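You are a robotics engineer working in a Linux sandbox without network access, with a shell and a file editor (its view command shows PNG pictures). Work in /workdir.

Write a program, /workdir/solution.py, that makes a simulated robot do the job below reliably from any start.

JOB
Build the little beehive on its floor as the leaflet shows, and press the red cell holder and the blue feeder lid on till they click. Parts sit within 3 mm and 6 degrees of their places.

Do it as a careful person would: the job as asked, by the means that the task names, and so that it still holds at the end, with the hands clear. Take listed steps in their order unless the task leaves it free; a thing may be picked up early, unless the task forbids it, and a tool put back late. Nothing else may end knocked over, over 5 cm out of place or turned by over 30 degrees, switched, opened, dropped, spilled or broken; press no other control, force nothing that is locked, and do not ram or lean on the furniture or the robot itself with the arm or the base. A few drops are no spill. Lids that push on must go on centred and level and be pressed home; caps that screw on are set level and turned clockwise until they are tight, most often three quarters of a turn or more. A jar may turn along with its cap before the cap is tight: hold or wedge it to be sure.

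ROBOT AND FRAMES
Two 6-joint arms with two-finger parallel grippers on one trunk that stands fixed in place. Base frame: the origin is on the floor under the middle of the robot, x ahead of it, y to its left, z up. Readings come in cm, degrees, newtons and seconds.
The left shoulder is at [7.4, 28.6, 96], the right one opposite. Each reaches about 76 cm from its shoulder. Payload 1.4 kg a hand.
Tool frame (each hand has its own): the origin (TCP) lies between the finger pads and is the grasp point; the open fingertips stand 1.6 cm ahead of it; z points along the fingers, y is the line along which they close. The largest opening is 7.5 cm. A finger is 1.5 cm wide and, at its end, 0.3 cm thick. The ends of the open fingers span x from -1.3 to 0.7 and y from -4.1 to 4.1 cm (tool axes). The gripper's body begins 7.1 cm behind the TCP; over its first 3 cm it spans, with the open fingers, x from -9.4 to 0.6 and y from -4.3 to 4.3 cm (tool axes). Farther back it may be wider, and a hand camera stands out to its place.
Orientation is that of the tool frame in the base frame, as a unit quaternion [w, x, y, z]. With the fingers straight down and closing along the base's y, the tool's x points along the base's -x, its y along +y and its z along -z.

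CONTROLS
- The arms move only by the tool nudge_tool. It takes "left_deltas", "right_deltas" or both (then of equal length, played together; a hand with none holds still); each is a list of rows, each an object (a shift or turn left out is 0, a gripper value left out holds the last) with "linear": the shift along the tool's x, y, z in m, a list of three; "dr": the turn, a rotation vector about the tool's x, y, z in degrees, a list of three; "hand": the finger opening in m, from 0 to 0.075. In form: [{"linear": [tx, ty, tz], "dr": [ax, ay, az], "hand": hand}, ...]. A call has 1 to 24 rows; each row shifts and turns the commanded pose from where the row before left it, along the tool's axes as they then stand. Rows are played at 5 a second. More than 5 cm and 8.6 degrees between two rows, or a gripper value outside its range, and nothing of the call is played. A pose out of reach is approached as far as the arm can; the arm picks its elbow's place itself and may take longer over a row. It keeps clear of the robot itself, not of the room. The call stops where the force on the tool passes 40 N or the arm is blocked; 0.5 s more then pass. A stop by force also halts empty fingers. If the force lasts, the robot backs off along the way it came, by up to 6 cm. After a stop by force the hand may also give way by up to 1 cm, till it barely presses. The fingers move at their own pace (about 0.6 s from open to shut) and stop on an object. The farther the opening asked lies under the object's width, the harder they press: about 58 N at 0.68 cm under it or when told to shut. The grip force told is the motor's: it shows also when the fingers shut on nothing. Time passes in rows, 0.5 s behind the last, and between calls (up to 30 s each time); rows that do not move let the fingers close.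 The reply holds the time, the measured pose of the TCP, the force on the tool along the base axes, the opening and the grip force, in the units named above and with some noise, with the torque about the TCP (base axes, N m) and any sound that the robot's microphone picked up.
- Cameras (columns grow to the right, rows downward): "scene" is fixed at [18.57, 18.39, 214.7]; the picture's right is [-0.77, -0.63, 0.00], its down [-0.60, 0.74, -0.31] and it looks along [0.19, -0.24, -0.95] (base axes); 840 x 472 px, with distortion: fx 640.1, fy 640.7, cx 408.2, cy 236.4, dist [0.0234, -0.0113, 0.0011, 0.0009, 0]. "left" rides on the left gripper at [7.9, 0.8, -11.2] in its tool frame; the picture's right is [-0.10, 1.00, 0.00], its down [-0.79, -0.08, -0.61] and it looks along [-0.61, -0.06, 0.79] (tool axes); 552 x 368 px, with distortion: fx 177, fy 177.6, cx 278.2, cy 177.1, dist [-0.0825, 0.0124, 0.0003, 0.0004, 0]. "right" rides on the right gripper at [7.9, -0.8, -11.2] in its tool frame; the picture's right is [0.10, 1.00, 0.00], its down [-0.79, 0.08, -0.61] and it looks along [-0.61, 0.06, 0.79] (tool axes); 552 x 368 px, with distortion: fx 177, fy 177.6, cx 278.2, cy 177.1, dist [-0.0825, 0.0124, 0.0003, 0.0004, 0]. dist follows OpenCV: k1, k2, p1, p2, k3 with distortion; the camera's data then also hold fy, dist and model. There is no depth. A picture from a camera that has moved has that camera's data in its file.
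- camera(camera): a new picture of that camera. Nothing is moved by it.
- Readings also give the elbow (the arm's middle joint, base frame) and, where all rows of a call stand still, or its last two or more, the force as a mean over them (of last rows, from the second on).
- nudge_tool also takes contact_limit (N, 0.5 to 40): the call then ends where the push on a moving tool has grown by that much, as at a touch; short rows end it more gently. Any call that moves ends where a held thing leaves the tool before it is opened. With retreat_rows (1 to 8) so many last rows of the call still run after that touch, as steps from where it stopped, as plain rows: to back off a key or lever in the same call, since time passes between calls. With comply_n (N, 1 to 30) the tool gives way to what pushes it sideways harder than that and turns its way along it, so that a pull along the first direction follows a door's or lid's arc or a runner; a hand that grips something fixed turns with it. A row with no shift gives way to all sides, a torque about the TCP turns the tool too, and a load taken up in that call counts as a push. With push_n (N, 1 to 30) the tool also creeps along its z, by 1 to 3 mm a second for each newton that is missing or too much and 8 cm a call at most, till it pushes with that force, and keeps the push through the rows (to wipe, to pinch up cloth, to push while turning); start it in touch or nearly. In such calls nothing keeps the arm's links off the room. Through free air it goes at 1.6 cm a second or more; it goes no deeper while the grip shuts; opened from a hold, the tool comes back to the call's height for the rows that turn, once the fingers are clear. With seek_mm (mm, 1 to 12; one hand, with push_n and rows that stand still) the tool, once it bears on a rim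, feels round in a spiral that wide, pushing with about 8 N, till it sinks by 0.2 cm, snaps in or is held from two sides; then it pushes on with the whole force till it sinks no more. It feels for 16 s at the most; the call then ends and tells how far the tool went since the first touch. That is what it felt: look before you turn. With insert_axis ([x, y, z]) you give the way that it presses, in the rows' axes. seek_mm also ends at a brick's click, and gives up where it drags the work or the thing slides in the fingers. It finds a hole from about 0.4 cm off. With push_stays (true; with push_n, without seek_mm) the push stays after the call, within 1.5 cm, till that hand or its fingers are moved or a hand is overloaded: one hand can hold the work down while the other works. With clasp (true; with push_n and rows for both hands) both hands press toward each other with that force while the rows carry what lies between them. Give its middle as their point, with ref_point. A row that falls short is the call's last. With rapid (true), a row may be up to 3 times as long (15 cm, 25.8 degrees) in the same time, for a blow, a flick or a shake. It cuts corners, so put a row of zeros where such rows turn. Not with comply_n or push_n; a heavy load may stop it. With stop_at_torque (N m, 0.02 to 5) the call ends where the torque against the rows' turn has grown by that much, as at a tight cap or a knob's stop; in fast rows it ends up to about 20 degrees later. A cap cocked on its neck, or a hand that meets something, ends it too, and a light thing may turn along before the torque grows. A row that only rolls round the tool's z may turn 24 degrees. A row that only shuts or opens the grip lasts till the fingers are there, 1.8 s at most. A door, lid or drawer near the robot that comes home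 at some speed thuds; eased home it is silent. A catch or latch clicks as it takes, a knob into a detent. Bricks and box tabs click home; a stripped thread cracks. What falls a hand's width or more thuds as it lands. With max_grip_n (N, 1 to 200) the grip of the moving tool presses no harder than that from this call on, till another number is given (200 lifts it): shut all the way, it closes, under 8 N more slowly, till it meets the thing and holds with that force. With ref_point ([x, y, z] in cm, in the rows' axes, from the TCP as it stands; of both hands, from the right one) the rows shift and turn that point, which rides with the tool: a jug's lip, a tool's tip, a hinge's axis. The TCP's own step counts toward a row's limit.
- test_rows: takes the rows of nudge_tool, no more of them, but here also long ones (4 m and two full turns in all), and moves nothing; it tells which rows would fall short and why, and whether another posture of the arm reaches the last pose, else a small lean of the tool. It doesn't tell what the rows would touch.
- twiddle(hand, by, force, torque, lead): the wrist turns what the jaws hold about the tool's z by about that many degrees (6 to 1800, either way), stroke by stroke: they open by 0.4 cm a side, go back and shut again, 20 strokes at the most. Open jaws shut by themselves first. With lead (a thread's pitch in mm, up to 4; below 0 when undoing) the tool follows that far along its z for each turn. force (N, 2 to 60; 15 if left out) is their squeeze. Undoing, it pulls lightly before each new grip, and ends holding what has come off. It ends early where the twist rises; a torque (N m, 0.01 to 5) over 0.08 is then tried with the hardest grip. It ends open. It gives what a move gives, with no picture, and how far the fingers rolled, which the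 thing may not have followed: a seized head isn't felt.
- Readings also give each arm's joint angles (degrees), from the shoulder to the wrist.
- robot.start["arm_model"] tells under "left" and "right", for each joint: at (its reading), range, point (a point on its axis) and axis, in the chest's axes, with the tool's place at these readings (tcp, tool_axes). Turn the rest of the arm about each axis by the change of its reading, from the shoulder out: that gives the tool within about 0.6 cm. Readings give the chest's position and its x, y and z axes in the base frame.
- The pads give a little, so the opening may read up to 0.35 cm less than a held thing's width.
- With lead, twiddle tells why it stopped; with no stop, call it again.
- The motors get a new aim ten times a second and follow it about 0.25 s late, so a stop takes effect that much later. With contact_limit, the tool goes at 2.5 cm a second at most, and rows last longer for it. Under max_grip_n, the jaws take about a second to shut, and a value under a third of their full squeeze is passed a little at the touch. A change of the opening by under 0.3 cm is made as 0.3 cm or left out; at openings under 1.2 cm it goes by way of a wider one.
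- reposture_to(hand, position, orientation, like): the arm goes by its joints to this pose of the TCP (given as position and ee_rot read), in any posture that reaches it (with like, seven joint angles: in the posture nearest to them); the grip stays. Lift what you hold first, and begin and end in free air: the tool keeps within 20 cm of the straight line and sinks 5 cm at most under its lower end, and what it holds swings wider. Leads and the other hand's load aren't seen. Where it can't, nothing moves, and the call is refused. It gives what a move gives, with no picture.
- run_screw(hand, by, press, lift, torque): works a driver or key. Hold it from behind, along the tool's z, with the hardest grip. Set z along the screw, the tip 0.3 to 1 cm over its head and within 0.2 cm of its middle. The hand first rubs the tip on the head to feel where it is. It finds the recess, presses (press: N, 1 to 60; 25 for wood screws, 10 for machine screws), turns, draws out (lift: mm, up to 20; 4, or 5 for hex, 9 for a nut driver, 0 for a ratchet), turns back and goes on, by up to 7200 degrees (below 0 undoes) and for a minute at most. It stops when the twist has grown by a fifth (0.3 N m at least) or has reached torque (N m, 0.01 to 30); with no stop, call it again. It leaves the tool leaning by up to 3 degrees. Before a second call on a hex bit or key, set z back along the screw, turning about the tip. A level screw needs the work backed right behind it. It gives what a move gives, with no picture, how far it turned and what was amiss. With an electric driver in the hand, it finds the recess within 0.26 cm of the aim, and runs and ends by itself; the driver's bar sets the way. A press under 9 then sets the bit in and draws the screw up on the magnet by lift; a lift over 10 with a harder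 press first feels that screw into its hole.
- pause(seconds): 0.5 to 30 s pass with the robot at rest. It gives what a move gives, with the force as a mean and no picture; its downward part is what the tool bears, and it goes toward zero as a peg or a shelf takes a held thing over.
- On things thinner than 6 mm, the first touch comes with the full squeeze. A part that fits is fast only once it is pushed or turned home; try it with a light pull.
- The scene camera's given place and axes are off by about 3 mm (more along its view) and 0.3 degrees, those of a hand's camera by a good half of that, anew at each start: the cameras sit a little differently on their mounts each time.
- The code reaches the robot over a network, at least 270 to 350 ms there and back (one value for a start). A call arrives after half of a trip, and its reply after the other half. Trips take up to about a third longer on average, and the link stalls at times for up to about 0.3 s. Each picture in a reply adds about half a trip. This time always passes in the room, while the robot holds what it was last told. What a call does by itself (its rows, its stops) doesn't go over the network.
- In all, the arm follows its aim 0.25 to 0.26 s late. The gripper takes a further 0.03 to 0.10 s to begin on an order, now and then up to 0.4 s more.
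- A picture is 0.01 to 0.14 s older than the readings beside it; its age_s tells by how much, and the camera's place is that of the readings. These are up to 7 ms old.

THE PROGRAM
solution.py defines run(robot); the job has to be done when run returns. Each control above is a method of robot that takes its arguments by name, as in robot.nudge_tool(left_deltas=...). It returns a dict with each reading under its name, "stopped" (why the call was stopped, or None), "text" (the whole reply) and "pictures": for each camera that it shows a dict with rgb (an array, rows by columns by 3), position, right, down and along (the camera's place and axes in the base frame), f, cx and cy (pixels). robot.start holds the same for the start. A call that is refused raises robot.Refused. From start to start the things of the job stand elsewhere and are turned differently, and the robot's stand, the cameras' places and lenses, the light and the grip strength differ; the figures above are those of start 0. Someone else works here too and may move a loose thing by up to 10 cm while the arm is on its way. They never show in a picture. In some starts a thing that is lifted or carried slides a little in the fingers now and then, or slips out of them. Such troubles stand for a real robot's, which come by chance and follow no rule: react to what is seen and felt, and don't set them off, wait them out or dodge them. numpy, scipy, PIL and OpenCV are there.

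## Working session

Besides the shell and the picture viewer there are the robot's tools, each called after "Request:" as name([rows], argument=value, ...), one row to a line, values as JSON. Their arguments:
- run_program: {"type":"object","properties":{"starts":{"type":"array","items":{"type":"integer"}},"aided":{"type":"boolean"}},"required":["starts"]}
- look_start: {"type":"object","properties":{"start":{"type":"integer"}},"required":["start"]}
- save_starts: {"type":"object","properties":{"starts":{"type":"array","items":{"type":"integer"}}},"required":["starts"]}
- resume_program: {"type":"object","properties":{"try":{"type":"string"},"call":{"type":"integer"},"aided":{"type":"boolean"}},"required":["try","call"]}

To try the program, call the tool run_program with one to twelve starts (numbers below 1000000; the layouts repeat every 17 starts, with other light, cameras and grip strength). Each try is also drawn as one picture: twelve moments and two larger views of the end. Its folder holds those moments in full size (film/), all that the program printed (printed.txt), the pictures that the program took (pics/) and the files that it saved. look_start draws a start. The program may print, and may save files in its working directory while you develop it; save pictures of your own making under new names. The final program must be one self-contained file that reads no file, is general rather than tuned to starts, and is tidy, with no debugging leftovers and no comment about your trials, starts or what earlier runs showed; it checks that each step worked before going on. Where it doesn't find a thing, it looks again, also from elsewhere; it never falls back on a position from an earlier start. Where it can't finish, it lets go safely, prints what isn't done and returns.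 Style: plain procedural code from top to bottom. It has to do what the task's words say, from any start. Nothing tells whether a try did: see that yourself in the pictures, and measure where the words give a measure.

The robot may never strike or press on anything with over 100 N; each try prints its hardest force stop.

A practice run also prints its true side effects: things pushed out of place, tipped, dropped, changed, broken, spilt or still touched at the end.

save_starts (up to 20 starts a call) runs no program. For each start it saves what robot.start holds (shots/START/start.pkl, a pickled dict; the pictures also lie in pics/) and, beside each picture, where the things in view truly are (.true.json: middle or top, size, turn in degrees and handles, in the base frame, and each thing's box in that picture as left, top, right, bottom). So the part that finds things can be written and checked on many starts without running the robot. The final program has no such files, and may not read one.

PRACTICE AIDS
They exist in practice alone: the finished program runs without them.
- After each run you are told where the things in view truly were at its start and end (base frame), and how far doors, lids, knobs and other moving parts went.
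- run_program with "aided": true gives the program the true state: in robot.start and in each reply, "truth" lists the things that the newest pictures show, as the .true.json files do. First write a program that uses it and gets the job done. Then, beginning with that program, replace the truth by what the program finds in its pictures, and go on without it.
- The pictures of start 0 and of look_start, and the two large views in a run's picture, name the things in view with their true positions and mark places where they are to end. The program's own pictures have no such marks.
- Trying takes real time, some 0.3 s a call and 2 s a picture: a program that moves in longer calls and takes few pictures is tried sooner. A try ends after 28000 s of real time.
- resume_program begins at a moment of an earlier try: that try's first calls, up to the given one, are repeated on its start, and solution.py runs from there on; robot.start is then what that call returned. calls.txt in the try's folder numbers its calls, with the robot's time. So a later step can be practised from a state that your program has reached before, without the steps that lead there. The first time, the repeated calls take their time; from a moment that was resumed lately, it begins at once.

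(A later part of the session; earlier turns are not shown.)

Request:
run_program(starts=[0,6,13,14], aided=true)

```text
start 0: the program ran to its end; ended at 512 s after 249 calls; force stops 0; side effects: none; picture: runs/012_start0/film.png
truly, at the start (base frame, cm): hive floor middle [57.9, -14.2, 75.9], turned -86.0 degrees; floor grille middle [37.2, -5.5, 74.8], turned -95.0 degrees; entrance block middle [44.3, -15.2, 74.8], turned 51.0 degrees; brood box middle [64.3, -39.0, 78.9], turned 119.0 degrees; comb frame middle [40.5, -32.5, 79.0], turned -92.0 degrees; comb frame middle [40.4, -35.9, 79.0], turned -92.0 degrees; comb frame middle [40.1, -42.7, 79.0], turned -92.0 degrees; comb frame middle [40.0, -46.1, 79.0], turned -92.0 degrees; dummy board middle [40.3, -39.3, 79.0], turned -92.0 degrees; crown board middle [40.6, 11.2, 75.2], turned -85.0 degrees; feeder dish middle [36.3, -18.6, 75.5], turned -104.0 degrees; feeder cup middle [48.9, -26.9, 74.9], turned -166.0 degrees; hive roof middle [61.8, 12.2, 77.9], turned -170.0 degrees; queen cell holder middle [43.9, -23.3, 75.0], turned -117.0 degrees; feeder lid middle [52.8, 28.3, 74.9], turned -175.0 degrees; frame stand middle [40.3, -39.3, 78.1], turned -92.0 degrees
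truly, at the end (base frame, cm): hive floor middle [42.5, -12.9, 75.9], turned -75.0 degrees; floor grille middle [51.9, -45.4, 74.8], turned 90.0 degrees; entrance block middle [51.8, -30.5, 74.8], turned 60.0 degrees; brood box middle [44.0, -12.6, 81.9], turned 105.0 degrees; comb frame middle [40.5, -32.5, 79.0], turned -92.0 degrees; comb frame middle [40.4, -35.9, 79.0], turned -92.0 degrees; comb frame middle [40.1, -42.7, 79.0], turned -92.0 degrees; comb frame middle [45.5, -18.4, 82.1], turned -74.0 degrees; dummy board middle [40.3, -39.3, 79.0], turned -92.0 degrees; crown board middle [40.6, 11.2, 75.2], turned -85.0 degrees; feeder dish middle [41.8, 26.9, 75.5], turned 7.0 degrees; feeder cup middle [48.9, -26.9, 74.9], turned -166.0 degrees; hive roof middle [61.8, 12.3, 77.9], turned -170.0 degrees; queen cell holder middle [54.1, -0.5, 75.0], turned -46.0 degrees; feeder lid middle [52.8, 28.3, 74.9], turned -175.0 degrees; frame stand middle [40.3, -39.3, 78.1], turned -92.0 degrees
Setback: there is no room for the crown
Setback: there is no room for the crown
Setback: there is no room for the crown
aborted
built 2 cpu 62

start 6: the program ran to its end; ended at 987 s after 481 calls; force stops 0; side effects: hive lid is still touched; picture: runs/012_start6/film.png
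truly, at the start (base frame, cm): hive floor middle [53.5, -2.5, 75.9], turned 96.0 degrees; floor grille middle [31.0, 0.9, 74.8], turned -94.0 degrees; entrance block middle [39.6, 3.5, 74.8], turned -111.0 degrees; brood box middle [62.0, -28.8, 78.9], turned -88.0 degrees; comb frame middle [36.7, -21.6, 79.0], turned -89.0 degrees; comb frame middle [36.8, -24.9, 79.0], turned -89.0 degrees; comb frame middle [36.9, -31.7, 79.0], turned -89.0 degrees; comb frame middle [37.0, -35.1, 79.0], turned -89.0 degrees; dummy board middle [36.9, -28.3, 79.0], turned -89.0 degrees; crown board middle [33.5, 18.5, 75.2], turned 92.0 degrees; feeder dish middle [30.9, -14.2, 75.5], turned -111.0 degrees; feeder cup middle [49.6, -33.2, 74.9], turned 85.0 degrees; hive roof middle [59.4, 25.3, 77.9], turned 13.0 degrees; queen cell holder middle [47.3, -15.7, 75.0], turned -96.0 degrees; feeder lid middle [38.6, 38.2, 74.9], turned -12.0 degrees; frame stand middle [36.9, -28.3, 78.1], turned -89.0 degrees
truly, at the end (base frame, cm): hive floor middle [35.2, -4.0, 75.9], turned 90.0 degrees; floor grille middle [49.5, -24.8, 74.8], turned -90.0 degrees; entrance block middle [44.2, 23.0, 74.8], turned -89.0 degrees; brood box middle [33.8, -4.0, 81.9], turned -90.0 degrees; comb frame middle [36.8, -21.6, 79.0], turned -89.0 degrees; comb frame middle [36.8, -25.0, 79.0], turned -89.0 degrees; comb frame middle [37.0, -31.8, 79.0], turned -89.0 degrees; comb frame middle [33.8, -9.9, 82.1], turned -90.0 degrees; dummy board middle [36.9, -28.4, 79.0], turned -89.0 degrees; crown board middle [33.8, -3.9, 87.2], turned 91.0 degrees; feeder dish middle [33.6, -8.0, 90.8], turned -99.0 degrees; hive roof middle [59.4, 25.3, 77.9], turned 13.0 degrees; queen cell holder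 middle [33.7, 0.9, 87.2], turned -117.0 degrees; feeder lid middle [33.5, -8.1, 92.8], turned -159.0 degrees; frame stand middle [36.9, -28.4, 78.1], turned -89.0 degrees
Setback: the crown slipped out of the fingers
the holder doesn't sit right
Setback: the left arm was hindered
Setback: the dish isn't where it was expected
aborted
built 6 cpu 126

start 13: the program ran to its end; ended at 295 s after 141 calls; force stops 0; side effects: none; picture: runs/012_start13/film.png
truly, at the start (base frame, cm): hive floor middle [46.6, -11.6, 75.9], turned 96.0 degrees; floor grille middle [26.5, 0.4, 74.8], turned 99.0 degrees; entrance block middle [45.4, 6.7, 74.8], turned -106.0 degrees; brood box middle [53.9, -38.1, 78.9], turned 90.0 degrees; comb frame middle [35.2, -29.1, 79.0], turned -95.0 degrees; comb frame middle [35.0, -32.5, 79.0], turned -95.0 degrees; comb frame middle [34.4, -39.3, 79.0], turned -95.0 degrees; comb frame middle [34.2, -42.7, 79.0], turned -95.0 degrees; dummy board middle [34.7, -35.9, 79.0], turned -95.0 degrees; crown board middle [30.2, 17.4, 75.2], turned -101.0 degrees; feeder dish middle [28.6, -18.1, 75.5], turned 129.0 degrees; feeder cup middle [45.9, -24.6, 74.9], turned -103.0 degrees; hive roof middle [59.8, 23.4, 77.9], turned -176.0 degrees; queen cell holder middle [59.9, -20.2, 75.0], turned -121.0 degrees; feeder lid middle [54.4, 8.1, 74.9], turned -128.0 degrees; frame stand middle [34.7, -35.9, 78.1], turned -95.0 degrees
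truly, at the end (base frame, cm): hive floor middle [33.4, -5.1, 75.9], turned -15.0 degrees; floor grille middle [43.9, 17.9, 74.8], turned 89.0 degrees; entrance block middle [45.4, 6.7, 74.8], turned -106.0 degrees; brood box middle [33.8, -3.6, 81.9], turned 165.0 degrees; comb frame middle [35.3, -29.1, 79.0], turned -95.0 degrees; comb frame middle [35.0, -32.5, 79.0], turned -95.0 degrees; comb frame middle [34.4, -39.3, 79.0], turned -95.0 degrees; comb frame middle [34.4, -42.9, 79.0], turned -95.0 degrees; dummy board middle [34.7, -35.9, 79.0], turned -95.0 degrees; crown board middle [30.2, 17.4, 75.2], turned -101.0 degrees; feeder dish middle [28.6, -18.1, 75.5], turned 129.0 degrees; feeder cup middle [45.9, -24.6, 74.9], turned -103.0 degrees; hive roof middle [59.8, 23.4, 77.9], turned -176.0 degrees; queen cell holder middle [59.9, -20.2, 75.0], turned -121.0 degrees; feeder lid middle [54.4, 8.1, 74.9], turned -128.0 degrees; frame stand middle [34.7, -35.9, 78.1], turned -95.0 degrees
Setback: the floor isn't where it was expected
Setback: the frame 1 slipped out of the fingers
Setback: there is no room for the frame 1
aborted
built 1 cpu 57

start 14: the program ran to its end; ended at 417 s after 199 calls; force stops 0; side effects: none; picture: runs/012_start14/film.png
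truly, at the start (base frame, cm): hive floor middle [53.1, -9.3, 75.9], turned -180.0 degrees; floor grille middle [25.7, 0.5, 74.8], turned -84.0 degrees; entrance block middle [39.3, 0.7, 74.8], turned 152.0 degrees; brood box middle [52.4, -31.1, 78.9], turned 28.0 degrees; comb frame middle [30.9, -22.1, 79.0], turned -86.0 degrees; comb frame middle [31.1, -25.5, 79.0], turned -86.0 degrees; comb frame middle [31.6, -32.3, 79.0], turned -86.0 degrees; comb frame middle [31.9, -35.7, 79.0], turned -86.0 degrees; dummy board middle [31.4, -28.9, 79.0], turned -86.0 degrees; crown board middle [30.9, 20.3, 75.2], turned -92.0 degrees; feeder dish middle [23.3, -13.9, 75.5], turned 148.0 degrees; feeder cup middle [59.1, 4.4, 74.9], turned -111.0 degrees; hive roof middle [51.6, 22.2, 77.9], turned -131.0 degrees; queen cell holder middle [34.4, -12.7, 75.0], turned 15.0 degrees; feeder lid middle [32.8, 35.9, 74.9], turned -10.0 degrees; float middle [29.0, 47.0, 75.1], turned -90.0 degrees
truly, at the end (base frame, cm): hive floor middle [31.7, 1.5, 75.9], turned 180.0 degrees; floor grille middle [59.7, 37.0, 74.8], turned -30.0 degrees; entrance block middle [42.3, -20.3, 74.8], turned -61.0 degrees; brood box middle [31.7, 0.0, 81.9], turned 0.0 degrees; comb frame middle [25.8, 0.0, 82.1], turned 0.0 degrees; comb frame middle [31.1, -25.5, 79.0], turned -86.0 degrees; comb frame middle [31.6, -32.3, 79.0], turned -86.0 degrees; comb frame middle [31.9, -35.7, 79.0], turned -86.0 degrees; dummy board middle [31.4, -28.9, 79.0], turned -86.0 degrees; crown board middle [30.9, 20.3, 75.2], turned -92.0 degrees; feeder dish middle [23.3, -13.9, 75.5], turned 148.0 degrees; feeder cup middle [59.1, 4.4, 74.9], turned -111.0 degrees; hive roof middle [51.6, 22.2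, 77.9], turned -131.0 degrees; queen cell holder middle [34.4, -12.7, 75.0], turned 15.0 degrees; feeder lid middle [32.8, 35.9, 74.9], turned -10.0 degrees; float middle [29.0, 47.0, 75.1], turned -90.0 degrees
Setback: the right arm can't get there
Setback: the right arm was hindered
Setback: the right arm was hindered
aborted
built 2 cpu 55
```

```bash
cd /workdir; grep -v creep runs/012_start6/trace.txt | grep -v "find" | cut -c1-215 | sed -n '30,175p'
```

```text
[47 109s] grip left 0 5.89 60.3
[49 112s] look 0.3s all 0.88 l:0.16,0.2 | dish n377 s0.89 c0.71 e0.88 d0.10,1.3
[49 112s] === pick dish None
[52 120s] travel left [ -9.  31. 114.  55. -11.  33.] err [-0.42 -1.12  0.27 -0.26 -0.72  0.54]
[53 120s] look 0.3s all 0.88 l:1.15,1.5 | dish n376 s0.90 c0.41 e0.85 d0.01,0.2
[58 133s] grip left 8.2 7.49 0.0
[61 138s] look 0.2s all 0.86 l:0.43,0.7 | dish n389 s0.87 c0.46 e0.87 d0.09,0.0
[61 138s] === set_down dish None
[61 138s] plan block ('left', '0.0 pitch 0 open 3.5999999999999996')
[61 138s] plan block ('left', '0.0 pitch 0 open 3.5999999999999996')
[63 145s] travel left [-43.  49.  77.  57.   0.  67.] err [ 0.18  0.08 -0.86  0.85 -0.77 -0.41]
[64 145s] look 0.4s all 0.80 l:0.67,1.5 | block n82 s1.00 c0.88 e0.96 d0.05,0.1
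[67 150s] look 0.3s all 0.78 l:0.09,0.1 | block n85 s1.00 c0.87 e0.96 d0.01,0.2
[70 158s] grip left 0 1.1 59.4
[72 160s] look 0.3s all 0.79 l:0.12,0.2 | block n41 s1.00 c0.86 e0.93 d0.19,0.5
[72 160s] === pick block None
[74 166s] travel left [-16.  40.  93.  49.   1.  72.] err [-0.07 -0.63 -0.13  0.2  -0.19 -0.31]
[75 166s] look 0.5s all 0.82 l:0.33,0.8 | block n39 s1.00 c0.88 e0.92 d0.08,0.5
[81 180s] grip left 3.4000000000000004 3.38 0.0
[84 185s] look 0.3s all 0.84 l:0.02,0.0 | block n82 s0.99 c0.88 e0.95 d0.13,0.1
[84 185s] === set_down block None
[84 185s] plan floor ('right', '0.2 pitch 15 open 3.4')
[86 193s] travel right [ 33.  50.  69.  53. -14. -62.] err [-0.18 -0.88  0.26  0.19  0.82  0.29]
[87 193s] look 0.4s all 0.86 r:0.49,0.7 | floor n901 s0.83 c0.65 e0.83 d0.09,0.1
[90 199s] look 0.3s all 0.81 r:0.09,0.1 | floor n894 s0.79 c0.66 e0.79 d0.02,0.0
[92 204s] grip right 0 0.95 60.1
[94 207s] look 0.3s all 0.84 r:0.16,0.2 | floor n806 s0.82 c0.68 e0.81 d0.08,0.1
[94 207s] === pick floor None
[96 213s] travel right [ 50.  21. 119.  26. -11. -38.] err [-0.2   0.58 -0.74  0.52 -1.09 -0.41]
[97 213s] look 0.4s all 0.84 r:0.23,0.1 | floor n803 s0.81 c0.68 e0.80 d0.02,0.0
[101 223s] grip right 3.2 3.17 0.1
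[104 228s] look 0.3s all 0.88 r:0.17,0.1 | floor n817 s0.86 c0.67 e0.86 d0.04,0.4
[104 228s] === set_down floor None
[104 228s] plan box ('right', '0.8 pitch 30 open 3.8')
[104 228s] plan box ('right', '0.8 pitch 30 open 3.8')
[107 237s] travel right [10. 50. 59. 39.  3.  8.] err [ 0.31 -0.82  0.49 -0.35 -0.33 -0.34]
[108 237s] look 0.3s all 0.92 r:0.47,1.0 | box n635 s0.93 c0.90 e0.92 d0.11,0.0
[111 242s] look 0.2s all 0.87 r:0.02,0.1 | box n697 s0.88 c0.92 e0.88 d0.01,0.1
[113 248s] grip right 0 1.37 60.1
[115 251s] look 0.2s all 0.87 r:0.14,0.3 | box n616 s0.87 c0.90 e0.87 d0.10,0.4
[115 251s] === pick box None
[117 258s] travel right [57. 27. 92. 42. 24. 54.] err [-0.21 -0.58  0.03 -0.67 -1.59  0.03]
[120 266s] travel left [-8. 51. 67. 88. 64. 73.] err [ 0.18 -0.3   0.36 -2.15 -0.85 -0.13]
[122 266s] look 1.3s all 0.83 l:0.45,0.7 r:0.37,0.8 | box n762 s0.84 c0.86 e0.84 d0.02,0.1 MISS [ 0.51  0.15  3.34  0.03 -1.48 -0.05] | floor n506 s0.75 c0.61 e0.75 d0.06,0.0
[127 275s] look 0.8s all 0.83 l:0.14,0.2 r:0.03,0.2 | box n869 s0.86 c0.87 e0.85 d0.02,0.1 MISS [ 0.21  0.09  1.48  0.18 -0.75 -0.24] | floor n358 s0.65 c0.40 e0.65 d0.08,0.1
[130 284s] poised box miss 0.010 h 0.45
[132 284s] look 0.7s all 0.83 l:0.07,0.2 r:0.05,0.1 | box n866 s0.86 c0.88 e0.85 d0.00,0.0 MISS [ 0.21 -0.06  1.38 -0.05 -0.57 -0.01] | floor n346 s0.64 c0.36 e0.64 d0.02,0.0
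[135 288s] look 0.8s all 0.83 l:0.08,0.2 r:0.06,0.2 | box n863 s0.82 c0.86 e0.82 d0.03,0.1 MISS [-0.13  0.18  0.35  0.41  0.73 -0.42] | floor n298 s0.71 c0.45 e0.71 d0.09,0.3
[135 288s] === pass_rim box None
[137 294s] grip right 3.6 3.56 0.1
[141 299s] look 0.9s all 0.83 l:0.11,0.2 r:0.13,0.3 | floor n476 s0.79 c0.50 e0.80 d0.06,0.1 | box n1043 s0.81 c0.87 e0.81 d0.09,0.2 MISS [ 0.07 -0.03  0.06  0.17  0.29 -0.09]
[141 299s] === build_in box None
[141 299s] plan frame 1 ('right', '2.8 pitch 8 open 4.0')
[141 299s] plan frame 1 ('right', '2.8 pitch 8 open 4.0')
[144 309s] travel right [-10.  15. 110.  46.  -3.  -9.] err [ 0.38  0.07 -0.04  0.66  0.97  0.11]
[145 309s] look 0.6s all 0.87 r:0.51,1.2 | stand n302 s0.87 c0.97 e0.85 d0.14,0.3 | frame 1 n129 s1.00 c0.99 e0.97 d0.02,0.1
[147 313s] look 0.4s all 0.88 r:0.08,0.3 | stand n299 s0.87 c0.96 e0.88 d0.01,0.0 | frame 1 n131 s0.98 c0.95 e0.96 d0.01,0.1
[149 318s] grip right 0 1.49 59.7
[154 328s] look 0.5s all 0.86 r:0.09,0.2 | frame 1 n91 s0.96 c0.87 e0.92 d0.09,0.7
[154 328s] === pick frame 1 None
[156 334s] travel right [34. 17. 86. 70.  4. 34.] err [-0.02 -0.23  0.73  0.25 -0.14 -0.55]
[158 338s] travel left [-22.  20. 104.  25.  61.  10.] err [ 0.24  0.55 -0.1   0.73  0.53  0.82]
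[160 338s] look 1.5s all 0.86 l:0.19,1.1 r:0.28,1.0 | frame 1 n433 s0.82 c0.92 e0.81 d0.04,0.4 MISS [-0.6   0.35 10.08  0.48  1.42  0.64] | floor n453 s0.90 c0.48 e0.85 d0.08,0.1 | box n1097 s0.84 c0.83 e0.83 d0.02,
[163 342s] look 0.9s all 0.87 l:0.02,0.0 r:0.01,0.2 | frame 1 n410 s0.80 c0.93 e0.80 d0.02,0.1 MISS [-0.2   0.    9.08 -0.23  0.28  0.  ] | floor n486 s0.87 c0.49 e0.84 d0.01,0.0 | box n1157 s0.83 c0.84 e0.83 d0.01,
[166 347s] look 1.0s all 0.88 l:0.01,0.1 r:0.02,0.1 | frame 1 n387 s0.76 c0.91 e0.76 d0.04,0.1 MISS [ 0.05 -0.02  5.47  0.59  0.09  0.04] | floor n502 s0.88 c0.42 e0.86 d0.02,0.1 | box n1101 s0.86 c0.83 e0.85 d0.01,
[170 354s] look 0.8s all 0.88 l:0.02,0.0 r:0.05,0.0 | frame 1 n376 s0.86 c0.90 e0.86 d0.01,0.0 MISS [-0.02  0.01  1.66  0.15 -0.23 -0.01] | floor n493 s0.91 c0.40 e0.83 d0.01,0.0 | box n1074 s0.85 c0.83 e0.85 d0.01,
[175 370s] poised frame 1 miss 0.087 h 0.50
[177 370s] look 0.9s all 0.87 l:0.03,0.1 r:0.05,0.2 | frame 1 n380 s0.85 c0.89 e0.84 d0.02,0.1 MISS [ 0.13 -0.14  1.53 -0.4  -0.82 -0.19] | floor n479 s0.89 c0.37 e0.79 d0.02,0.1 | box n1073 s0.84 c0.83 e0.84 d0.01,
[180 374s] look 0.8s all 0.87 l:0.02,0.1 r:0.05,0.1 | frame 1 n357 s0.82 c0.88 e0.82 d0.01,0.1 MISS [-0.06  0.08  0.41  1.24  0.33 -0.05] | floor n470 s0.93 c0.33 e0.75 d0.01,0.0 | box n1075 s0.83 c0.85 e0.83 d0.01,
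[180 374s] === pass_rim frame 1 None
[182 379s] grip right 2.2 2.2 0.1
[186 384s] look 0.9s all 0.88 l:0.04,0.2 r:0.07,0.1 | floor n497 s0.83 c0.35 e0.78 d0.06,0.1 | frame 1 n438 s0.90 c0.96 e0.90 d0.10,1.1 MISS [ 0.06  0.07 -0.01 -0.22  0.28 -0.1 ]
[186 384s] === build_in frame 1 None
[186 384s] plan crown ('left', '0.7 pitch 8 open 3.7')
[186 384s] plan crown ('left', '0.7 pitch 8 open 3.7')
[188 392s] travel left [-19.  20. 121.  33.  -2. -22.] err [-0.59 -0.27  0.21 -0.09  0.5   0.43]
[189 392s] look 0.5s all 0.81 l:0.60,1.0 | crown n415 s0.93 c0.59 e0.93 d0.06,0.0
[192 398s] look 0.3s all 0.79 l:0.10,0.2 | crown n437 s0.91 c0.51 e0.90 d0.01,0.0
[196 407s] grip left 0 1.33 60.1
[198 410s] look 0.3s all 0.78 l:0.06,0.3 | crown n383 s0.82 c0.56 e0.82 d0.09,0.4
[198 410s] === pick crown None
[200 416s] travel right [-15. -32. 110.  78.   0.   0.] err [-0.53 -0.04 -0.61 -0.06  0.03 -0.11]
[202 419s] STOPPED nudge_tool stopped in row 7 (left hand): the held thing left the tool; the commanded pose is now the measured one
[202 419s] TEXT stopped in row 7 (left hand): the held thing left the tool; the commanded pose is now the measured one
[203 420s] RESYNC left
[203 420s] TROUBLE the crown slipped out of the fingers
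[204 421s] bear 0 [0.5, 0.3, -0.5] [28.95 19.13 93.77]
[205 423s] bear 0 [0.6, 0.9, -1.6] [ 21.86 -34.88 105.9 ]
[207 427s] travel left [ 15. -32. 110.  78.   0.   0.] err [-0.38 -0.18  0.35 -0.69 -0.32 -0.2 ]
[209 429s] travel right [-15. -32. 110.  78.   0.   0.] err [-0.88 -0.02 -0.65 -0.02 -0.02 -0.1 ]
[212 429s] look 1.6s all 0.85 l:0.36,0.7 r:0.26,1.1
[212 429s] plan crown ('left', '3.1 pitch 0 open 3.7')
[212 429s] plan crown ('left', '3.1 pitch 0 open 3.7')
[214 438s] travel left [-16.  18. 128.  37.   0. -16.] err [ 0.26 -0.33 -0.2   0.11  0.59  0.69]
[215 438s] look 0.4s all 0.80 l:0.34,0.5 | crown n429 s0.91 c0.51 e0.91 d0.05,0.1
[219 445s] look 0.3s all 0.77 l:0.05,0.2 | crown n425 s0.90 c0.61 e0.90 d0.02,0.0
[221 450s] grip left 0 1.33 59.8
[223 453s] look 0.3s all 0.75 l:0.03,0.1 | crown n388 s0.81 c0.57 e0.80 d0.06,0.1
[223 453s] === pick crown None
[225 459s] travel left [-44.  48.  52.  83.   1. -45.] err [ 0.22  0.08 -0.05 -0.09  0.3   0.44]
[227 465s] travel right [  3.  -1. 116.  58. -64. -84.] err [-0.7   0.32 -0.83  0.53  1.1  -0.05]
[229 465s] look 1.2s all 0.85 l:0.69,0.8 r:0.35,0.6 | crown n626 s0.89 c0.51 e0.88 d0.01,0.2 MISS [ 0.03 -0.34  2.84  0.12 -0.46 -0.15] | floor n121 s0.97 c0.00 e0.75 d0.11,0.1 | box n395 s0.75 c0.74 e0.78 d0.04,0.1
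[233 472s] look 0.8s all 0.83 l:0.07,0.3 r:0.05,0.1 | crown n628 s0.88 c0.53 e0.88 d0.01,0.1 MISS [0.09 0.14 1.34 0.36 0.2  0.31] | floor n121 s0.81 c0.18 e0.72 d0.05,0.2 | box n292 s0.79 c0.72 e0.77 d0.14,0.3
[238 487s] poised crown miss 0.027 h 0.50
[240 487s] look 0.8s all 0.83 l:0.06,0.3 r:0.07,0.1 | crown n630 s0.87 c0.54 e0.86 d0.00,0.1 MISS [-0.15 -0.19  1.27  0.2   0.46 -0.48] | floor n127 s0.95 c0.10 e0.70 d0.04,0.3 | box n289 s0.77 c0.76 e0.68 d0.05,0.1
[245 503s] poised crown miss 0.075 h 0.44
[247 503s] look 0.8s all 0.83 l:0.06,0.1 r:0.01,0.1 | crown n643 s0.86 c0.53 e0.86 d0.00,0.0 MISS [-0.14 -0.12  1.23 -0.07  1.01 -0.1 ] | floor n126 s0.93 c0.18 e0.72 d0.02,0.0 | box n292 s0.80 c0.79 e0.73 d0.02,0.0
[252 518s] poised crown miss 0.247 h 0.39
[254 518s] look 0.7s all 0.85 l:0.11,0.1 r:0.06,0.1 | crown n639 s0.90 c0.55 e0.89 d0.00,0.0 MISS [-0.01  0.19  1.14  0.86  0.28 -0.09] | floor n121 s0.92 c0.19 e0.72 d0.05,0.0 | box n220 s0.80 c0.63 e0.76 d0.02,0.1
[259 533s] poised crown miss 0.139 h 0.21
[261 533s] look 0.7s all 0.84 l:0.08,0.1 r:0.05,0.1 | crown n633 s0.88 c0.53 e0.87 d0.00,0.1 MISS [ 0.11 -0.07  0.96  0.17  0.24 -0.3 ] | floor n126 s0.95 c0.14 e0.71 d0.05,0.1 | box n278 s0.75 c0.75 e0.75 d0.03,0.1
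[264 537s] look 0.7s all 0.83 l:0.04,0.0 r:0.02,0.1 | crown n638 s0.87 c0.53 e0.87 d0.00,0.1 MISS [ 0.22 -0.02  0.92  0.35  0.01 -0.32] | floor n124 s0.91 c0.12 e0.70 d0.07,0.1 | box n273 s0.69 c0.74 e0.69 d0.02,0.1
[267 541s] look 0.7s all 0.82 l:0.04,0.2 r:0.04,0.0 | crown n637 s0.86 c0.53 e0.86 d0.00,0.1 MISS [ 0.09  0.01  1.55  0.49  0.11 -0.18] | floor n119 s0.92 c0.16 e0.71 d0.06,0.1 | box n297 s0.69 c0.75 e0.70 d0.01,0.0
[271 554s] poised crown miss 0.062 h 0.57
[273 554s] look 0.7s all 0.82 l:0.07,0.2 r:0.03,0.1 | crown n631 s0.86 c0.50 e0.86 d0.00,0.0 MISS [-0.16 -0.03  1.32  0.19  0.98 -0.09] | floor n124 s0.94 c0.10 e0.70 d0.02,0.0 | box n293 s0.77 c0.76 e0.76 d0.00,0.0
[274 558s] poised crown miss 0.045 h 0.47
[276 558s] look 0.7s all 0.83 l:0.01,0.1 r:0.02,0.0 | crown n634 s0.87 c0.55 e0.86 d0.00,0.0 MISS [-0.11 -0.08  1.22  0.09  0.64 -0.06] | floor n125 s0.96 c0.11 e0.70 d0.01,0.0 | box n290 s0.78 c0.74 e0.69 d0.00,0.0
[279 563s] look 0.8s all 0.83 l:0.04,0.1 r:0.02,0.0 | crown n640 s0.87 c0.49 e0.87 d0.01,0.0 MISS [-0.08  0.03  0.32  0.79  0.01 -0.12] | floor n125 s0.90 c0.11 e0.70 d0.05,0.0 | box n155 s0.79 c0.66 e0.79 d0.01,0.1
[279 563s] === pass_rim crown None
[282 570s] grip left 3.5 3.53 0.1
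[286 575s] look 0.8s all 0.84 l:0.05,0.1 r:0.13,0.2 | floor n113 s0.96 c0.09 e0.70 d0.02,0.0 | crown n731 s0.92 c0.56 e0.91 d0.08,0.7 MISS [-0.06  0.04  0.14  0.02  0.08 -0.1 ]
[286 575s] === build_in crown None
[286 575s] plan holder ('right', '0.0 pitch 8 open 5.199999999999999')
[286 575s] plan holder ('right', '0.0 pitch 8 open 5.199999999999999')
[288 584s] travel left [ 15. -32. 110.  78.   0.   0.] err [-0.33 -0.88 -0.67  0.4  -0.07 -0.48]
[291 591s] travel right [19. 46. 79. 47.  1. 12.] err [-0.7  -0.43 -0.45  0.49 -0.15 -0.39]
[292 591s] look 0.4s all 0.82 r:0.11,0.2 | holder n97 s0.78 c0.99 e0.77 d0.18,0.0
[295 597s] look 0.2s all 0.77 r:0.06,0.1 | holder n101 s0.80 c0.99 e0.79 d0.02,0.0
[297 602s] grip right 0 2.63 59.9
[299 605s] look 0.3s all 0.78 r:0.02,0.0 | holder n62 s0.98 c0.97 e0.93 d0.38,1.7
[299 605s] === pick holder None
[301 611s] travel right [46. 32. 73. 69.  7. 62.] err [-0.17 -0.97  0.85 -0.17 -0.09 -0.37]
[303 617s] travel left [-4. 37. 89. 60. 70. 13.] err [ 0.09 -0.83 -0.06  0.3  -0.47 -0.3 ]
[305 617s] look 1.4s all 0.83 l:0.66,1.8 r:0.21,0.4 | holder n119 s0.73 c0.88 e0.73 d0.13,1.0 MISS [ 0.05 -0.33  4.63 -0.07  0.74 -0.  ] | floor n166 s0.77 c0.65 e0.82 d0.06,0.3 | crown n675 s0.86 c0.54 e0.86 d0.05,
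[308 622s] look 0.9s all 0.83 l:0.03,0.1 r:0.11,0.2 | holder n106 s0.72 c0.87 e0.72 d0.02,0.2 MISS [ 0.18 -0.15  1.5  -0.2  -0.53 -0.  ] | floor n183 s0.83 c0.54 e0.86 d0.05,0.0 | crown n595 s0.95 c0.51 e0.94 d0.05,
[310 630s] poised holder miss 0.035 h 0.69
[312 630s] look 0.9s all 0.85 l:0.02,0.1 r:0.05,0.1 | holder n111 s0.77 c0.88 e0.76 d0.08,0.2 MISS [ 0.09  0.16  1.39  0.3  -0.08 -0.  ] | floor n181 s0.85 c0.62 e0.86 d0.01,0.0 | crown n599 s0.96 c0.55 e0.96 d0.03,
[315 634s] look 0.9s all 0.85 l:0.03,0.0 r:0.04,0.1 | holder n96 s0.86 c0.90 e0.85 d0.06,0.1 MISS [ 0.06  0.01  0.56 -0.84  0.15 -0.  ] | floor n184 s0.86 c0.62 e0.87 d0.03,0.0 | crown n556 s0.97 c0.56 e0.96 d0.03,0
[315 634s] === pass_rim holder None
[318 642s] bear 8 [0.8, -0.4, 6.4] [33.75  0.55 89.32]
[319 644s] bear 14 [-0.4, 0.0, 10.6] [33.71  0.51 89.19]
[320 645s] bear 20 [0.2, -0.3, 17.5] [33.76  0.43 88.95]
[321 647s] TEXT heard: snap
[321 647s] bear 26 [0.5, 1.2, 23.0] [33.65  0.28 88.43]
[322 648s] bear 31 [0.7, 1.5, 27.9] [33.61  0.19 87.95]
[323 650s] bear 35 [0.9, 0.9, 31.8] [33.57  0.18 87.83]
```

```bash
cd /workdir; grep -v creep runs/012_start6/trace.txt | grep -v "find" | cut -c1-170 | sed -n '176,300p'
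```

```text
[324 654s] bear 0 [-0.8, 0.1, 2.6] [33.79  0.53 88.88]
[324 654s] === press_home holder False
[325 656s] grip right 4.199999999999999 4.19 0.0
[329 661s] look 0.9s all 0.83 l:0.05,0.1 r:0.05,0.1 | floor n183 s0.84 c0.64 e0.82 d0.04,0.0 | holder n183 s0.96 c0.90 e0.94 d0.22,1.0 MISS [ 0.   -0.05  0.08 -0.23 -0.57
[329 661s] TROUBLE the holder doesn't sit right
[329 661s] plan dish ('left', '1.7 pitch 22 open 7.5')
[329 661s] plan dish ('left', '1.7 pitch 22 open 7.5')
[331 669s] travel left [ -9.  31. 114.  55. -13.  34.] err [ 0.18 -1.34  0.34  0.31  1.21 -0.3 ]
[332 669s] look 0.4s all 0.82 l:0.18,1.0 | dish n390 s0.90 c0.34 e0.77 d0.06,0.0
[335 675s] look 0.2s all 0.85 l:0.03,0.2 | dish n393 s0.89 c0.38 e0.82 d0.03,0.0
[337 680s] grip left 0 5.87 60.2
[339 683s] look 0.2s all 0.82 l:0.25,0.3 | dish n376 s0.90 c0.44 e0.89 d0.07,0.9
[339 683s] === pick dish None
[341 690s] travel right [-15. -32. 110.  78.   0.   0.] err [-0.33 -0.43 -0.61 -0.67 -0.27  0.09]
[344 699s] travel left [-67.  41.  67.  71. -22.  98.] err [ 0.35 -0.29 -0.18  0.41  0.82 -0.05]
[346 704s] travel right [ -3.  40.  85.  75. -68. -31.] err [ 0.11 -0.17 -0.43 -0.02  0.56  0.09]
[348 704s] look 1.5s all 0.82 l:0.96,1.7 r:0.46,0.7 | dish n495 s0.88 c0.62 e0.87 d0.02,0.5 MISS [-0.11  0.04  3.43  1.44  0.48 -0.  ] | floor n111 s0.79 c0.30 e0.72 d0.2
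[351 710s] look 0.9s all 0.81 l:0.13,0.2 r:0.13,0.2 | dish n495 s0.91 c0.59 e0.90 d0.02,0.4 MISS [-0.07 -0.13  1.53 -0.1   0.26 -0.  ] | floor n118 s0.50 c0.33 e0.75 d0.0
[356 725s] poised dish miss 0.168 h 0.45
[358 725s] look 0.9s all 0.82 l:0.06,0.2 r:0.04,0.1 | dish n489 s0.89 c0.61 e0.88 d0.00,0.1 MISS [-0.05  0.02  1.04 -0.38  0.23  0.  ] | floor n112 s0.78 c0.29 e0.71 d0.0
[362 738s] poised dish miss 0.042 h 0.48
[364 738s] look 0.8s all 0.83 l:0.13,0.3 r:0.05,0.1 | dish n491 s0.85 c0.60 e0.84 d0.07,1.1 MISS [ 0.12  0.01  1.12 -0.69  0.45  0.  ] | floor n114 s0.81 c0.33 e0.75 d0.0
[368 750s] poised dish miss 0.052 h 0.46
[370 750s] look 0.9s all 0.82 l:0.06,0.1 r:0.02,0.1 | dish n488 s0.85 c0.62 e0.84 d0.03,0.7 MISS [-0.01 -0.12  1.06 -1.57  1.44  0.  ] | floor n111 s0.81 c0.27 e0.69 d0.0
[373 754s] look 0.9s all 0.82 l:0.03,0.2 r:0.03,0.1 | dish n490 s0.85 c0.57 e0.85 d0.03,0.5 MISS [-0.04  0.05  0.15 -0.78  2.24  0.  ] | floor n114 s0.80 c0.33 e0.75 d0.0
[373 754s] === pass_rim dish None
[375 760s] grip left 8.2 7.45 0.1
[379 766s] look 0.9s all 0.81 l:0.20,0.2 r:0.05,0.2 | floor n116 s0.56 c0.28 e0.71 d0.02,0.3 | dish n690 s0.88 c0.45 e0.88 d0.12,0.5 MISS [ 0.11  0.04 -0.   -0.29 -0.29  
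[379 766s] === build_in dish None
[379 766s] plan cup ('right', '0.1 pitch 15 open 4.9')
[379 766s] plan cup ('right', '0.1 pitch 15 open 4.9')
[382 776s] travel left [ 15. -32. 110.  78.   0.   0.] err [-0.26 -0.8  -0.17 -0.68 -0.54  0.11]
[384 782s] travel right [ -5.  39.  91.  36.  -8. -26.] err [ 0.21 -0.38 -0.24  0.58 -0.74 -0.18]
[385 782s] look 0.4s all 0.89 r:0.47,1.1 | cup n97 s0.95 c0.99 e0.92 d0.04,0.0
[388 788s] look 0.2s all 0.83 r:0.10,0.2 | cup n97 s0.89 c0.99 e0.86 d0.02,0.0
[391 795s] grip right 0 2.38 59.9
[393 798s] look 0.2s all 0.87 r:0.12,0.2 | cup n59 s0.95 c0.95 e0.90 d0.33,0.9
[393 798s] === pick cup None
[395 804s] travel right [38. 13. 98. 54.  0.  4.] err [-0.14 -1.07  0.57 -0.23 -0.11 -0.12]
[398 812s] travel left [-38. -14. 118.  38.  36.  76.] err [ 0.41 -0.18 -0.07 -0.05 -0.56 -0.17]
[400 812s] look 1.3s all 0.82 l:0.88,0.8 r:0.38,0.7 | cup n107 s0.72 c0.81 e0.72 d0.13,3.5 MISS [-0.   -0.56  4.11 -2.01  2.23  0.  ] | floor n192 s0.83 c0.16 e0.65 d0.11
[405 821s] look 0.9s all 0.82 l:0.04,0.1 r:0.06,0.1 | cup n98 s0.71 c0.83 e0.71 d0.01,0.1 MISS [-0.09 -0.1   1.87 -0.13  0.08 -0.  ] | floor n202 s0.91 c0.18 e0.66 d0.02,
[409 834s] poised cup miss 0.029 h 0.48
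[411 834s] look 0.9s all 0.82 l:0.03,0.1 r:0.05,0.0 | cup n100 s0.69 c0.85 e0.69 d0.04,0.1 MISS [ 0.11  0.01  1.9   0.39 -0.69  0.  ] | floor n197 s0.93 c0.22 e0.69 d0.01
[414 838s] look 0.9s all 0.82 l:0.02,0.0 r:0.03,0.0 | cup n100 s0.71 c0.81 e0.71 d0.02,0.1 MISS [-0.05 -0.08  0.99 -0.57  0.65  0.  ] | floor n205 s0.89 c0.20 e0.68 d0.01
[414 838s] === pass_rim cup None
[418 848s] grip right 3.5 3.55 0.1
[422 854s] look 0.8s all 0.73 l:0.03,0.1 r:0.03,0.1 | floor n181 s0.96 c0.17 e0.66 d0.00,0.1 | cup n126 s0.94 c0.76 e0.91 d0.34,1.8 MISS [-0.22 -0.22 -0.09 -0.33  1.44  0
[422 854s] === build_in cup None
[422 854s] plan lid ('left', '1.0 pitch 22 open 4.1')
[422 854s] plan lid ('left', '1.0 pitch 22 open 4.1')
[425 867s] travel left [  9.  24. 115.  39. -22. -83.] err [-0.4  -0.51  0.24  0.58  0.4   0.22]
[426 867s] look 0.3s all 0.72 l:0.88,1.6 | lid n244 s0.76 c1.00 e0.76 d0.12,0.0
[430 874s] look 0.2s all 0.68 l:0.12,0.9 | lid n251 s0.70 c0.99 e0.70 d0.03,0.0
[433 882s] grip left 0 1.6 60.2
[435 884s] look 0.2s all 0.74 l:0.07,0.4 | lid n208 s0.77 c0.98 e0.77 d0.33,0.5
[435 884s] === pick lid None
[437 890s] travel right [-15. -32. 110.  78.   0.   0.] err [-0.57 -0.15 -0.82 -0.46  0.07 -0.49]
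[440 899s] travel left [-52.  36.  66.  58.   1.   2.] err [ 0.3  -0.49  0.59  0.01 -0.08 -0.22]
[442 904s] travel right [ -6.  19. 113.  41. -70.  -1.] err [-0.13  0.29 -1.05  1.23  0.67 -0.38]
[444 904s] look 1.5s all 0.80 l:1.15,2.2 r:0.23,0.5 | lid n370 s0.77 c0.93 e0.77 d0.05,0.3 MISS [-1.46 -0.49  2.87 -1.26  1.54  0.  ] | floor n74 s0.50 c0.38 e0.79 d0.06,
[444 904s] look BOLD2.5 1.6s all 0.74 l:1.13,1.1 r:0.22,0.5 | lid n376 s0.76 c0.91 e0.75 d0.14,1.0 MISS [-1.53 -0.52  2.85 -0.12  1.65 -0.  ] | floor n74 s0.36 c0.35 e0.7
[444 904s] look BOLD5 1.6s all 0.81 l:1.15,2.3 r:0.24,0.5 | lid n379 s0.76 c0.93 e0.76 d0.05,0.4 MISS [-1.47 -0.49  2.87 -1.38  1.47  0.  ] | floor n74 s0.46 c0.37 e0.78 
[448 915s] look 0.9s all 0.75 l:0.05,0.2 r:0.06,0.2 | lid n375 s0.72 c0.96 e0.72 d0.02,0.1 MISS [ 0.1  -0.09  0.93 -0.35 -0.73 -0.  ] | floor n73 s0.71 c0.55 e0.75 d0.03,
[448 915s] look BOLD2.5 1.0s all 0.76 l:0.06,0.3 r:0.04,0.2 | lid n374 s0.74 c0.96 e0.73 d0.04,0.3 MISS [ 0.09 -0.06  0.91 -0.07 -0.91 -0.  ] | floor n74 s0.74 c0.55 e0.7
[448 915s] look BOLD5 1.0s all 0.76 l:0.07,0.3 r:0.03,0.2 | lid n370 s0.72 c0.96 e0.72 d0.02,0.1 MISS [ 0.09 -0.08  0.91 -0.23 -0.79 -0.  ] | floor n73 s0.68 c0.54 e0.76 
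[451 927s] poised lid miss 0.050 h 0.35
[453 927s] look 1.0s all 0.77 l:0.06,0.0 r:0.03,0.1 | lid n369 s0.72 c0.94 e0.72 d0.02,0.1 MISS [-0.03  0.07  0.76  0.24 -0.33 -0.  ] | floor n73 s0.74 c0.59 e0.80 d0.01,
[453 927s] look BOLD2.5 1.1s all 0.78 l:0.06,0.1 r:0.02,0.1 | lid n378 s0.74 c0.94 e0.74 d0.03,0.3 MISS [-0.03  0.07  0.76  0.52 -0.32 -0.  ] | floor n73 s0.77 c0.59 e0.8
[453 927s] look BOLD5 1.1s all 0.77 l:0.06,0.1 r:0.02,0.1 | lid n374 s0.73 c0.94 e0.73 d0.04,0.3 MISS [-0.03  0.08  0.75  0.51 -0.4  -0.  ] | floor n73 s0.71 c0.59 e0.81 
[456 934s] look 0.9s all 0.78 l:0.09,0.4 r:0.03,0.1 | lid n339 s0.78 c0.93 e0.78 d0.09,0.3 MISS [ 0.03  0.05  0.08 -0.59  0.01  0.  ] | floor n72 s0.62 c0.46 e0.79 d0.03,
[456 934s] look BOLD2.5 0.9s all 0.78 l:0.07,0.3 r:0.02,0.1 | lid n341 s0.80 c0.95 e0.79 d0.02,1.0 MISS [-0.   -0.01  0.15 -0.14 -1.08  0.  ] | floor n72 s0.69 c0.47 e0.7
[456 934s] look BOLD5 0.9s all 0.78 l:0.07,0.3 r:0.01,0.1 | lid n342 s0.78 c0.95 e0.78 d0.03,1.1 MISS [-0.    0.    0.14 -0.09 -1.2   0.  ] | floor n72 s0.68 c0.47 e0.79 
[456 934s] === pass_rim lid None
[458 942s] bear 8 [-0.4, 0.8, 6.4] [33.91 -8.37 91.49]
[459 944s] bear 14 [0.6, -0.7, 12.5] [33.91 -8.26 91.35]
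[460 946s] TEXT heard: snap
[460 946s] bear 20 [-0.3, -0.6, 17.8] [33.77 -8.22 91.16]
[461 947s] bear 26 [-1.0, 2.0, 23.0] [33.64 -8.02 90.79]
[462 949s] bear 31 [-0.3, 0.1, 28.0] [33.59 -7.97 90.34]
[463 951s] STOPPED nudge_tool stopped in row 4 (left hand): the arm was blocked; the commanded pose is now the measured one
[463 951s] TEXT stops so far: 1
[463 951s] TEXT stopped in row 4 (left hand): the arm was blocked; the commanded pose is now the measured one
[464 952s] TEXT stops so far: 1
[464 952s] RESYNC left
[464 952s] TROUBLE the left arm was hindered
[465 953s] TEXT stops so far: 1
[465 953s] bear 0 [-0.7, 1.0, -0.8] [33.92 -8.44 91.49]
[466 955s] TEXT stops so far: 1
[467 958s] TEXT stops so far: 1
[468 959s] TEXT stops so far: 1
[468 959s] bear 0 [-2.3, 2.0, -0.3] [ 38.65 -18.33  95.82]
[470 966s] TEXT stops so far: 1
[470 966s] travel left [ 15. -32. 110.  78.   0.   0.] err [-0.47 -0.7  -0.79  0.3  -0.63 -0.19]
[472 970s] TEXT stops so far: 1
[472 970s] travel right [-15. -32. 110.  78.   0.   0.] err [ 0.81  0.12 -1.27 -0.1   0.39  0.4 ]
[475 970s] look 1.7s all 0.78 l:0.66,1.8 r:0.31,1.0 | lid n216 s0.88 c0.89 e0.87 d0.03,1.9
[477 981s] TEXT stops so far: 1
[477 981s] travel left [-54.  34.  69.  55.  -0.   0.] err [ 0.14 -0.41 -0.01  0.89  0.67  0.12]
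[479 986s] TEXT stops so far: 1
[479 986s] travel right [ 31. -41. 122.  50. -11.  -8.] err [ 0.36  0.6  -1.56  1.31  1.   -0.03]
[481 986s] look 1.3s all 0.69 l:0.71,1.6 r:0.40,0.9 | lid n339 s0.85 c0.90 e0.84 d0.09,0.5 MISS [-0.03 -0.25  3.16 -1.15  0.27 -0.  ] | floor n80 s0.93 c0.37 e0.62 d0.11,
[481 986s] look BOLD2.5 1.3s all 0.70 l:0.72,1.6 r:0.43,0.9 | lid n346 s0.86 c0.90 e0.86 d0.09,0.7 MISS [-0.05 -0.23  3.15 -1.12  0.07  0.  ] | floor n75 s0.93 c0.37 e0.6
[481 986s] look BOLD5 1.3s all 0.69 l:0.72,1.6 r:0.44,0.9 | lid n346 s0.86 c0.90 e0.85 d0.10,0.7 MISS [-0.09 -0.23  3.14 -1.13  0.08 -0.  ] | floor n79 s0.91 c0.37 e0.63 
[481 986s] TROUBLE the dish isn't where it was expected
```

```bash
cd /workdir; for s in 0 13 14; do echo "--- $s"; grep -v creep runs/012_start$s/trace.txt | grep -B4 -A2 "TROUBLE" | cut -c1-260 | head -34; done
```

```text
--- 0
[231 483s] grip right 2.2 2.18 0.0
[235 488s] look 0.8s all 0.86 l:0.04,0.1 r:0.08,0.1 | floor n557 s0.85 c0.27 e0.68 d0.01,0.0 | frame 1 n440 s0.97 c0.95 e0.96 d0.17,0.6 MISS [-0.06 -0.02  0.01  0.14  0.84  0.08]
[235 488s] === build_in frame 1 None
[235 488s] plan crown None
[235 488s] TROUBLE there is no room for the crown
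[236 492s] bear 0 [0.4, 0.8, 0.8] [41.28 -6.12 96.94]
[237 494s] bear 0 [-1.1, 0.0, -0.3] [ 45.3  -17.93  91.42]
[239 499s] travel left [ 15. -32. 110.  78.   0.   0.] err [ 0.12 -0.41 -0.73 -0.21  0.08  0.61]
[241 503s] travel right [-15. -32. 110.  78.   0.   0.] err [ 0.46 -0.6  -0.82  0.09 -0.06  0.32]
[244 503s] look 1.5s all 0.84 l:0.46,1.1 r:0.31,0.3
[244 503s] plan crown None
[244 503s] TROUBLE there is no room for the crown
[245 509s] bear 0 [1.0, -0.2, -0.1] [ 22.41  34.96 105.99]
[246 510s] bear 0 [-0.9, -0.8, -2.3] [ 21.68 -33.5  106.45]
[246 510s] travel left [ 15. -32. 110.  78.   0.   0.] err [ 0.14 -0.41 -0.71 -0.2   0.06  0.61]
[246 510s] travel right [-15. -32. 110.  78.   0.   0.] err [ 0.69 -0.56 -0.8   0.15  0.01  0.3 ]
[249 510s] look 0.9s all 0.85 l:0.03,0.0 r:0.06,0.2
[249 510s] plan crown None
[249 510s] TROUBLE there is no room for the crown
--- 13
[52 114s] travel right [ 33.  37.  95.  51.  -0. -59.] err [-0.29 -0.79  0.15  0.2   0.14  0.34]
[53 114s] look 0.4s all 0.53 r:0.38,0.7 | floor n788 s0.25 c0.22 e0.25 d0.98,2.2
[53 114s] look BOLD2.5 0.5s all 0.52 r:0.38,0.5 | floor n770 s0.22 c0.21 e0.22 d1.23,2.9
[53 114s] look BOLD5 0.5s all 0.52 r:0.45,0.5 | floor n884 s0.25 c0.27 e0.25 d1.37,2.1
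[53 114s] TROUBLE the floor isn't where it was expected
[54 117s] bear 0 [-0.1, -0.5, -0.1] [44.65 17.35 80.83]
[55 119s] bear 0 [0.9, 0.4, 0.2] [ 39.22 -12.93  82.  ]
--
[128 273s] grip right 0 1.5 56.0
[131 280s] STOPPED nudge_tool stopped in row 9 (right hand): the held thing left the tool; the commanded pose is now the measured one
[131 280s] TEXT stopped in row 9 (right hand): the held thing left the tool; the commanded pose is now the measured one
[132 281s] RESYNC right
[132 281s] TROUBLE the frame 1 slipped out of the fingers
[133 283s] bear 0 [-0.7, -0.1, -0.3] [36.14  5.42 92.75]
[134 284s] bear 0 [0.8, -0.1, -0.5] [ 34.25 -43.12  90.6 ]
--
[141 293s] look 1.4s all 0.88 l:0.47,1.4 r:0.18,0.4
[141 293s] find block 3 0.16 [39.54 41.   74.  ] 116
[141 293s] find frame 1 3 0.33 [89.23 42.94 74.  ] -1
[141 293s] plan frame 1 None
[141 293s] TROUBLE there is no room for the frame 1
--- 14
[185 388s] plan crown ('right', '2.2 pitch 38 open 3.7')
[185 388s] plan crown ('right', '2.2 pitch 38 open 3.7')
[187 396s] travel left [ 15. -32. 110.  78.   0.   0.] err [ 0.23 -1.06 -0.14 -0.5   0.27  0.41]
[188 396s] TEST right hand would fall short: row 12, 13, 14 (row 12: the arm would meet the robot's body; short by 0.6 cm and 1.0 degrees; no clear posture reaches the last pose from here; it does with the tool turned by [9.0, 10.0, 7.0] degrees about the base
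[188 396s] TROUBLE the right arm can't get there
[189 398s] bear 0 [0.9, 0.8, 1.2] [ 22.02  34.73 106.42]
[190 399s] bear 0 [0.6, 1.0, -0.1] [26.13  0.63 91.34]
[194 410s] TEXT right hand out of reach, approached as far as the arm can: row 10 (row 10: joint 4 at its end (1 is at the shoulder); short by 2.6 cm and 5.0 degrees)
[195 411s] RESYNC right
[195 411s] TROUBLE the right arm was hindered
[196 412s] bear 0 [0.6, -0.5, -0.2] [ 22.    34.73 106.4 ]
[197 414s] bear 0 [1.1, 1.7, 0.7] [ 27.62   2.93 101.48]
[198 416s] TEXT right hand out of reach, approached as far as the arm can: row 6 (row 6: joint 4 at its end (1 is at the shoulder); short by 0.7 cm and 1.0 degrees)
[199 417s] RESYNC right
[199 417s] TROUBLE the right arm was hindered
```

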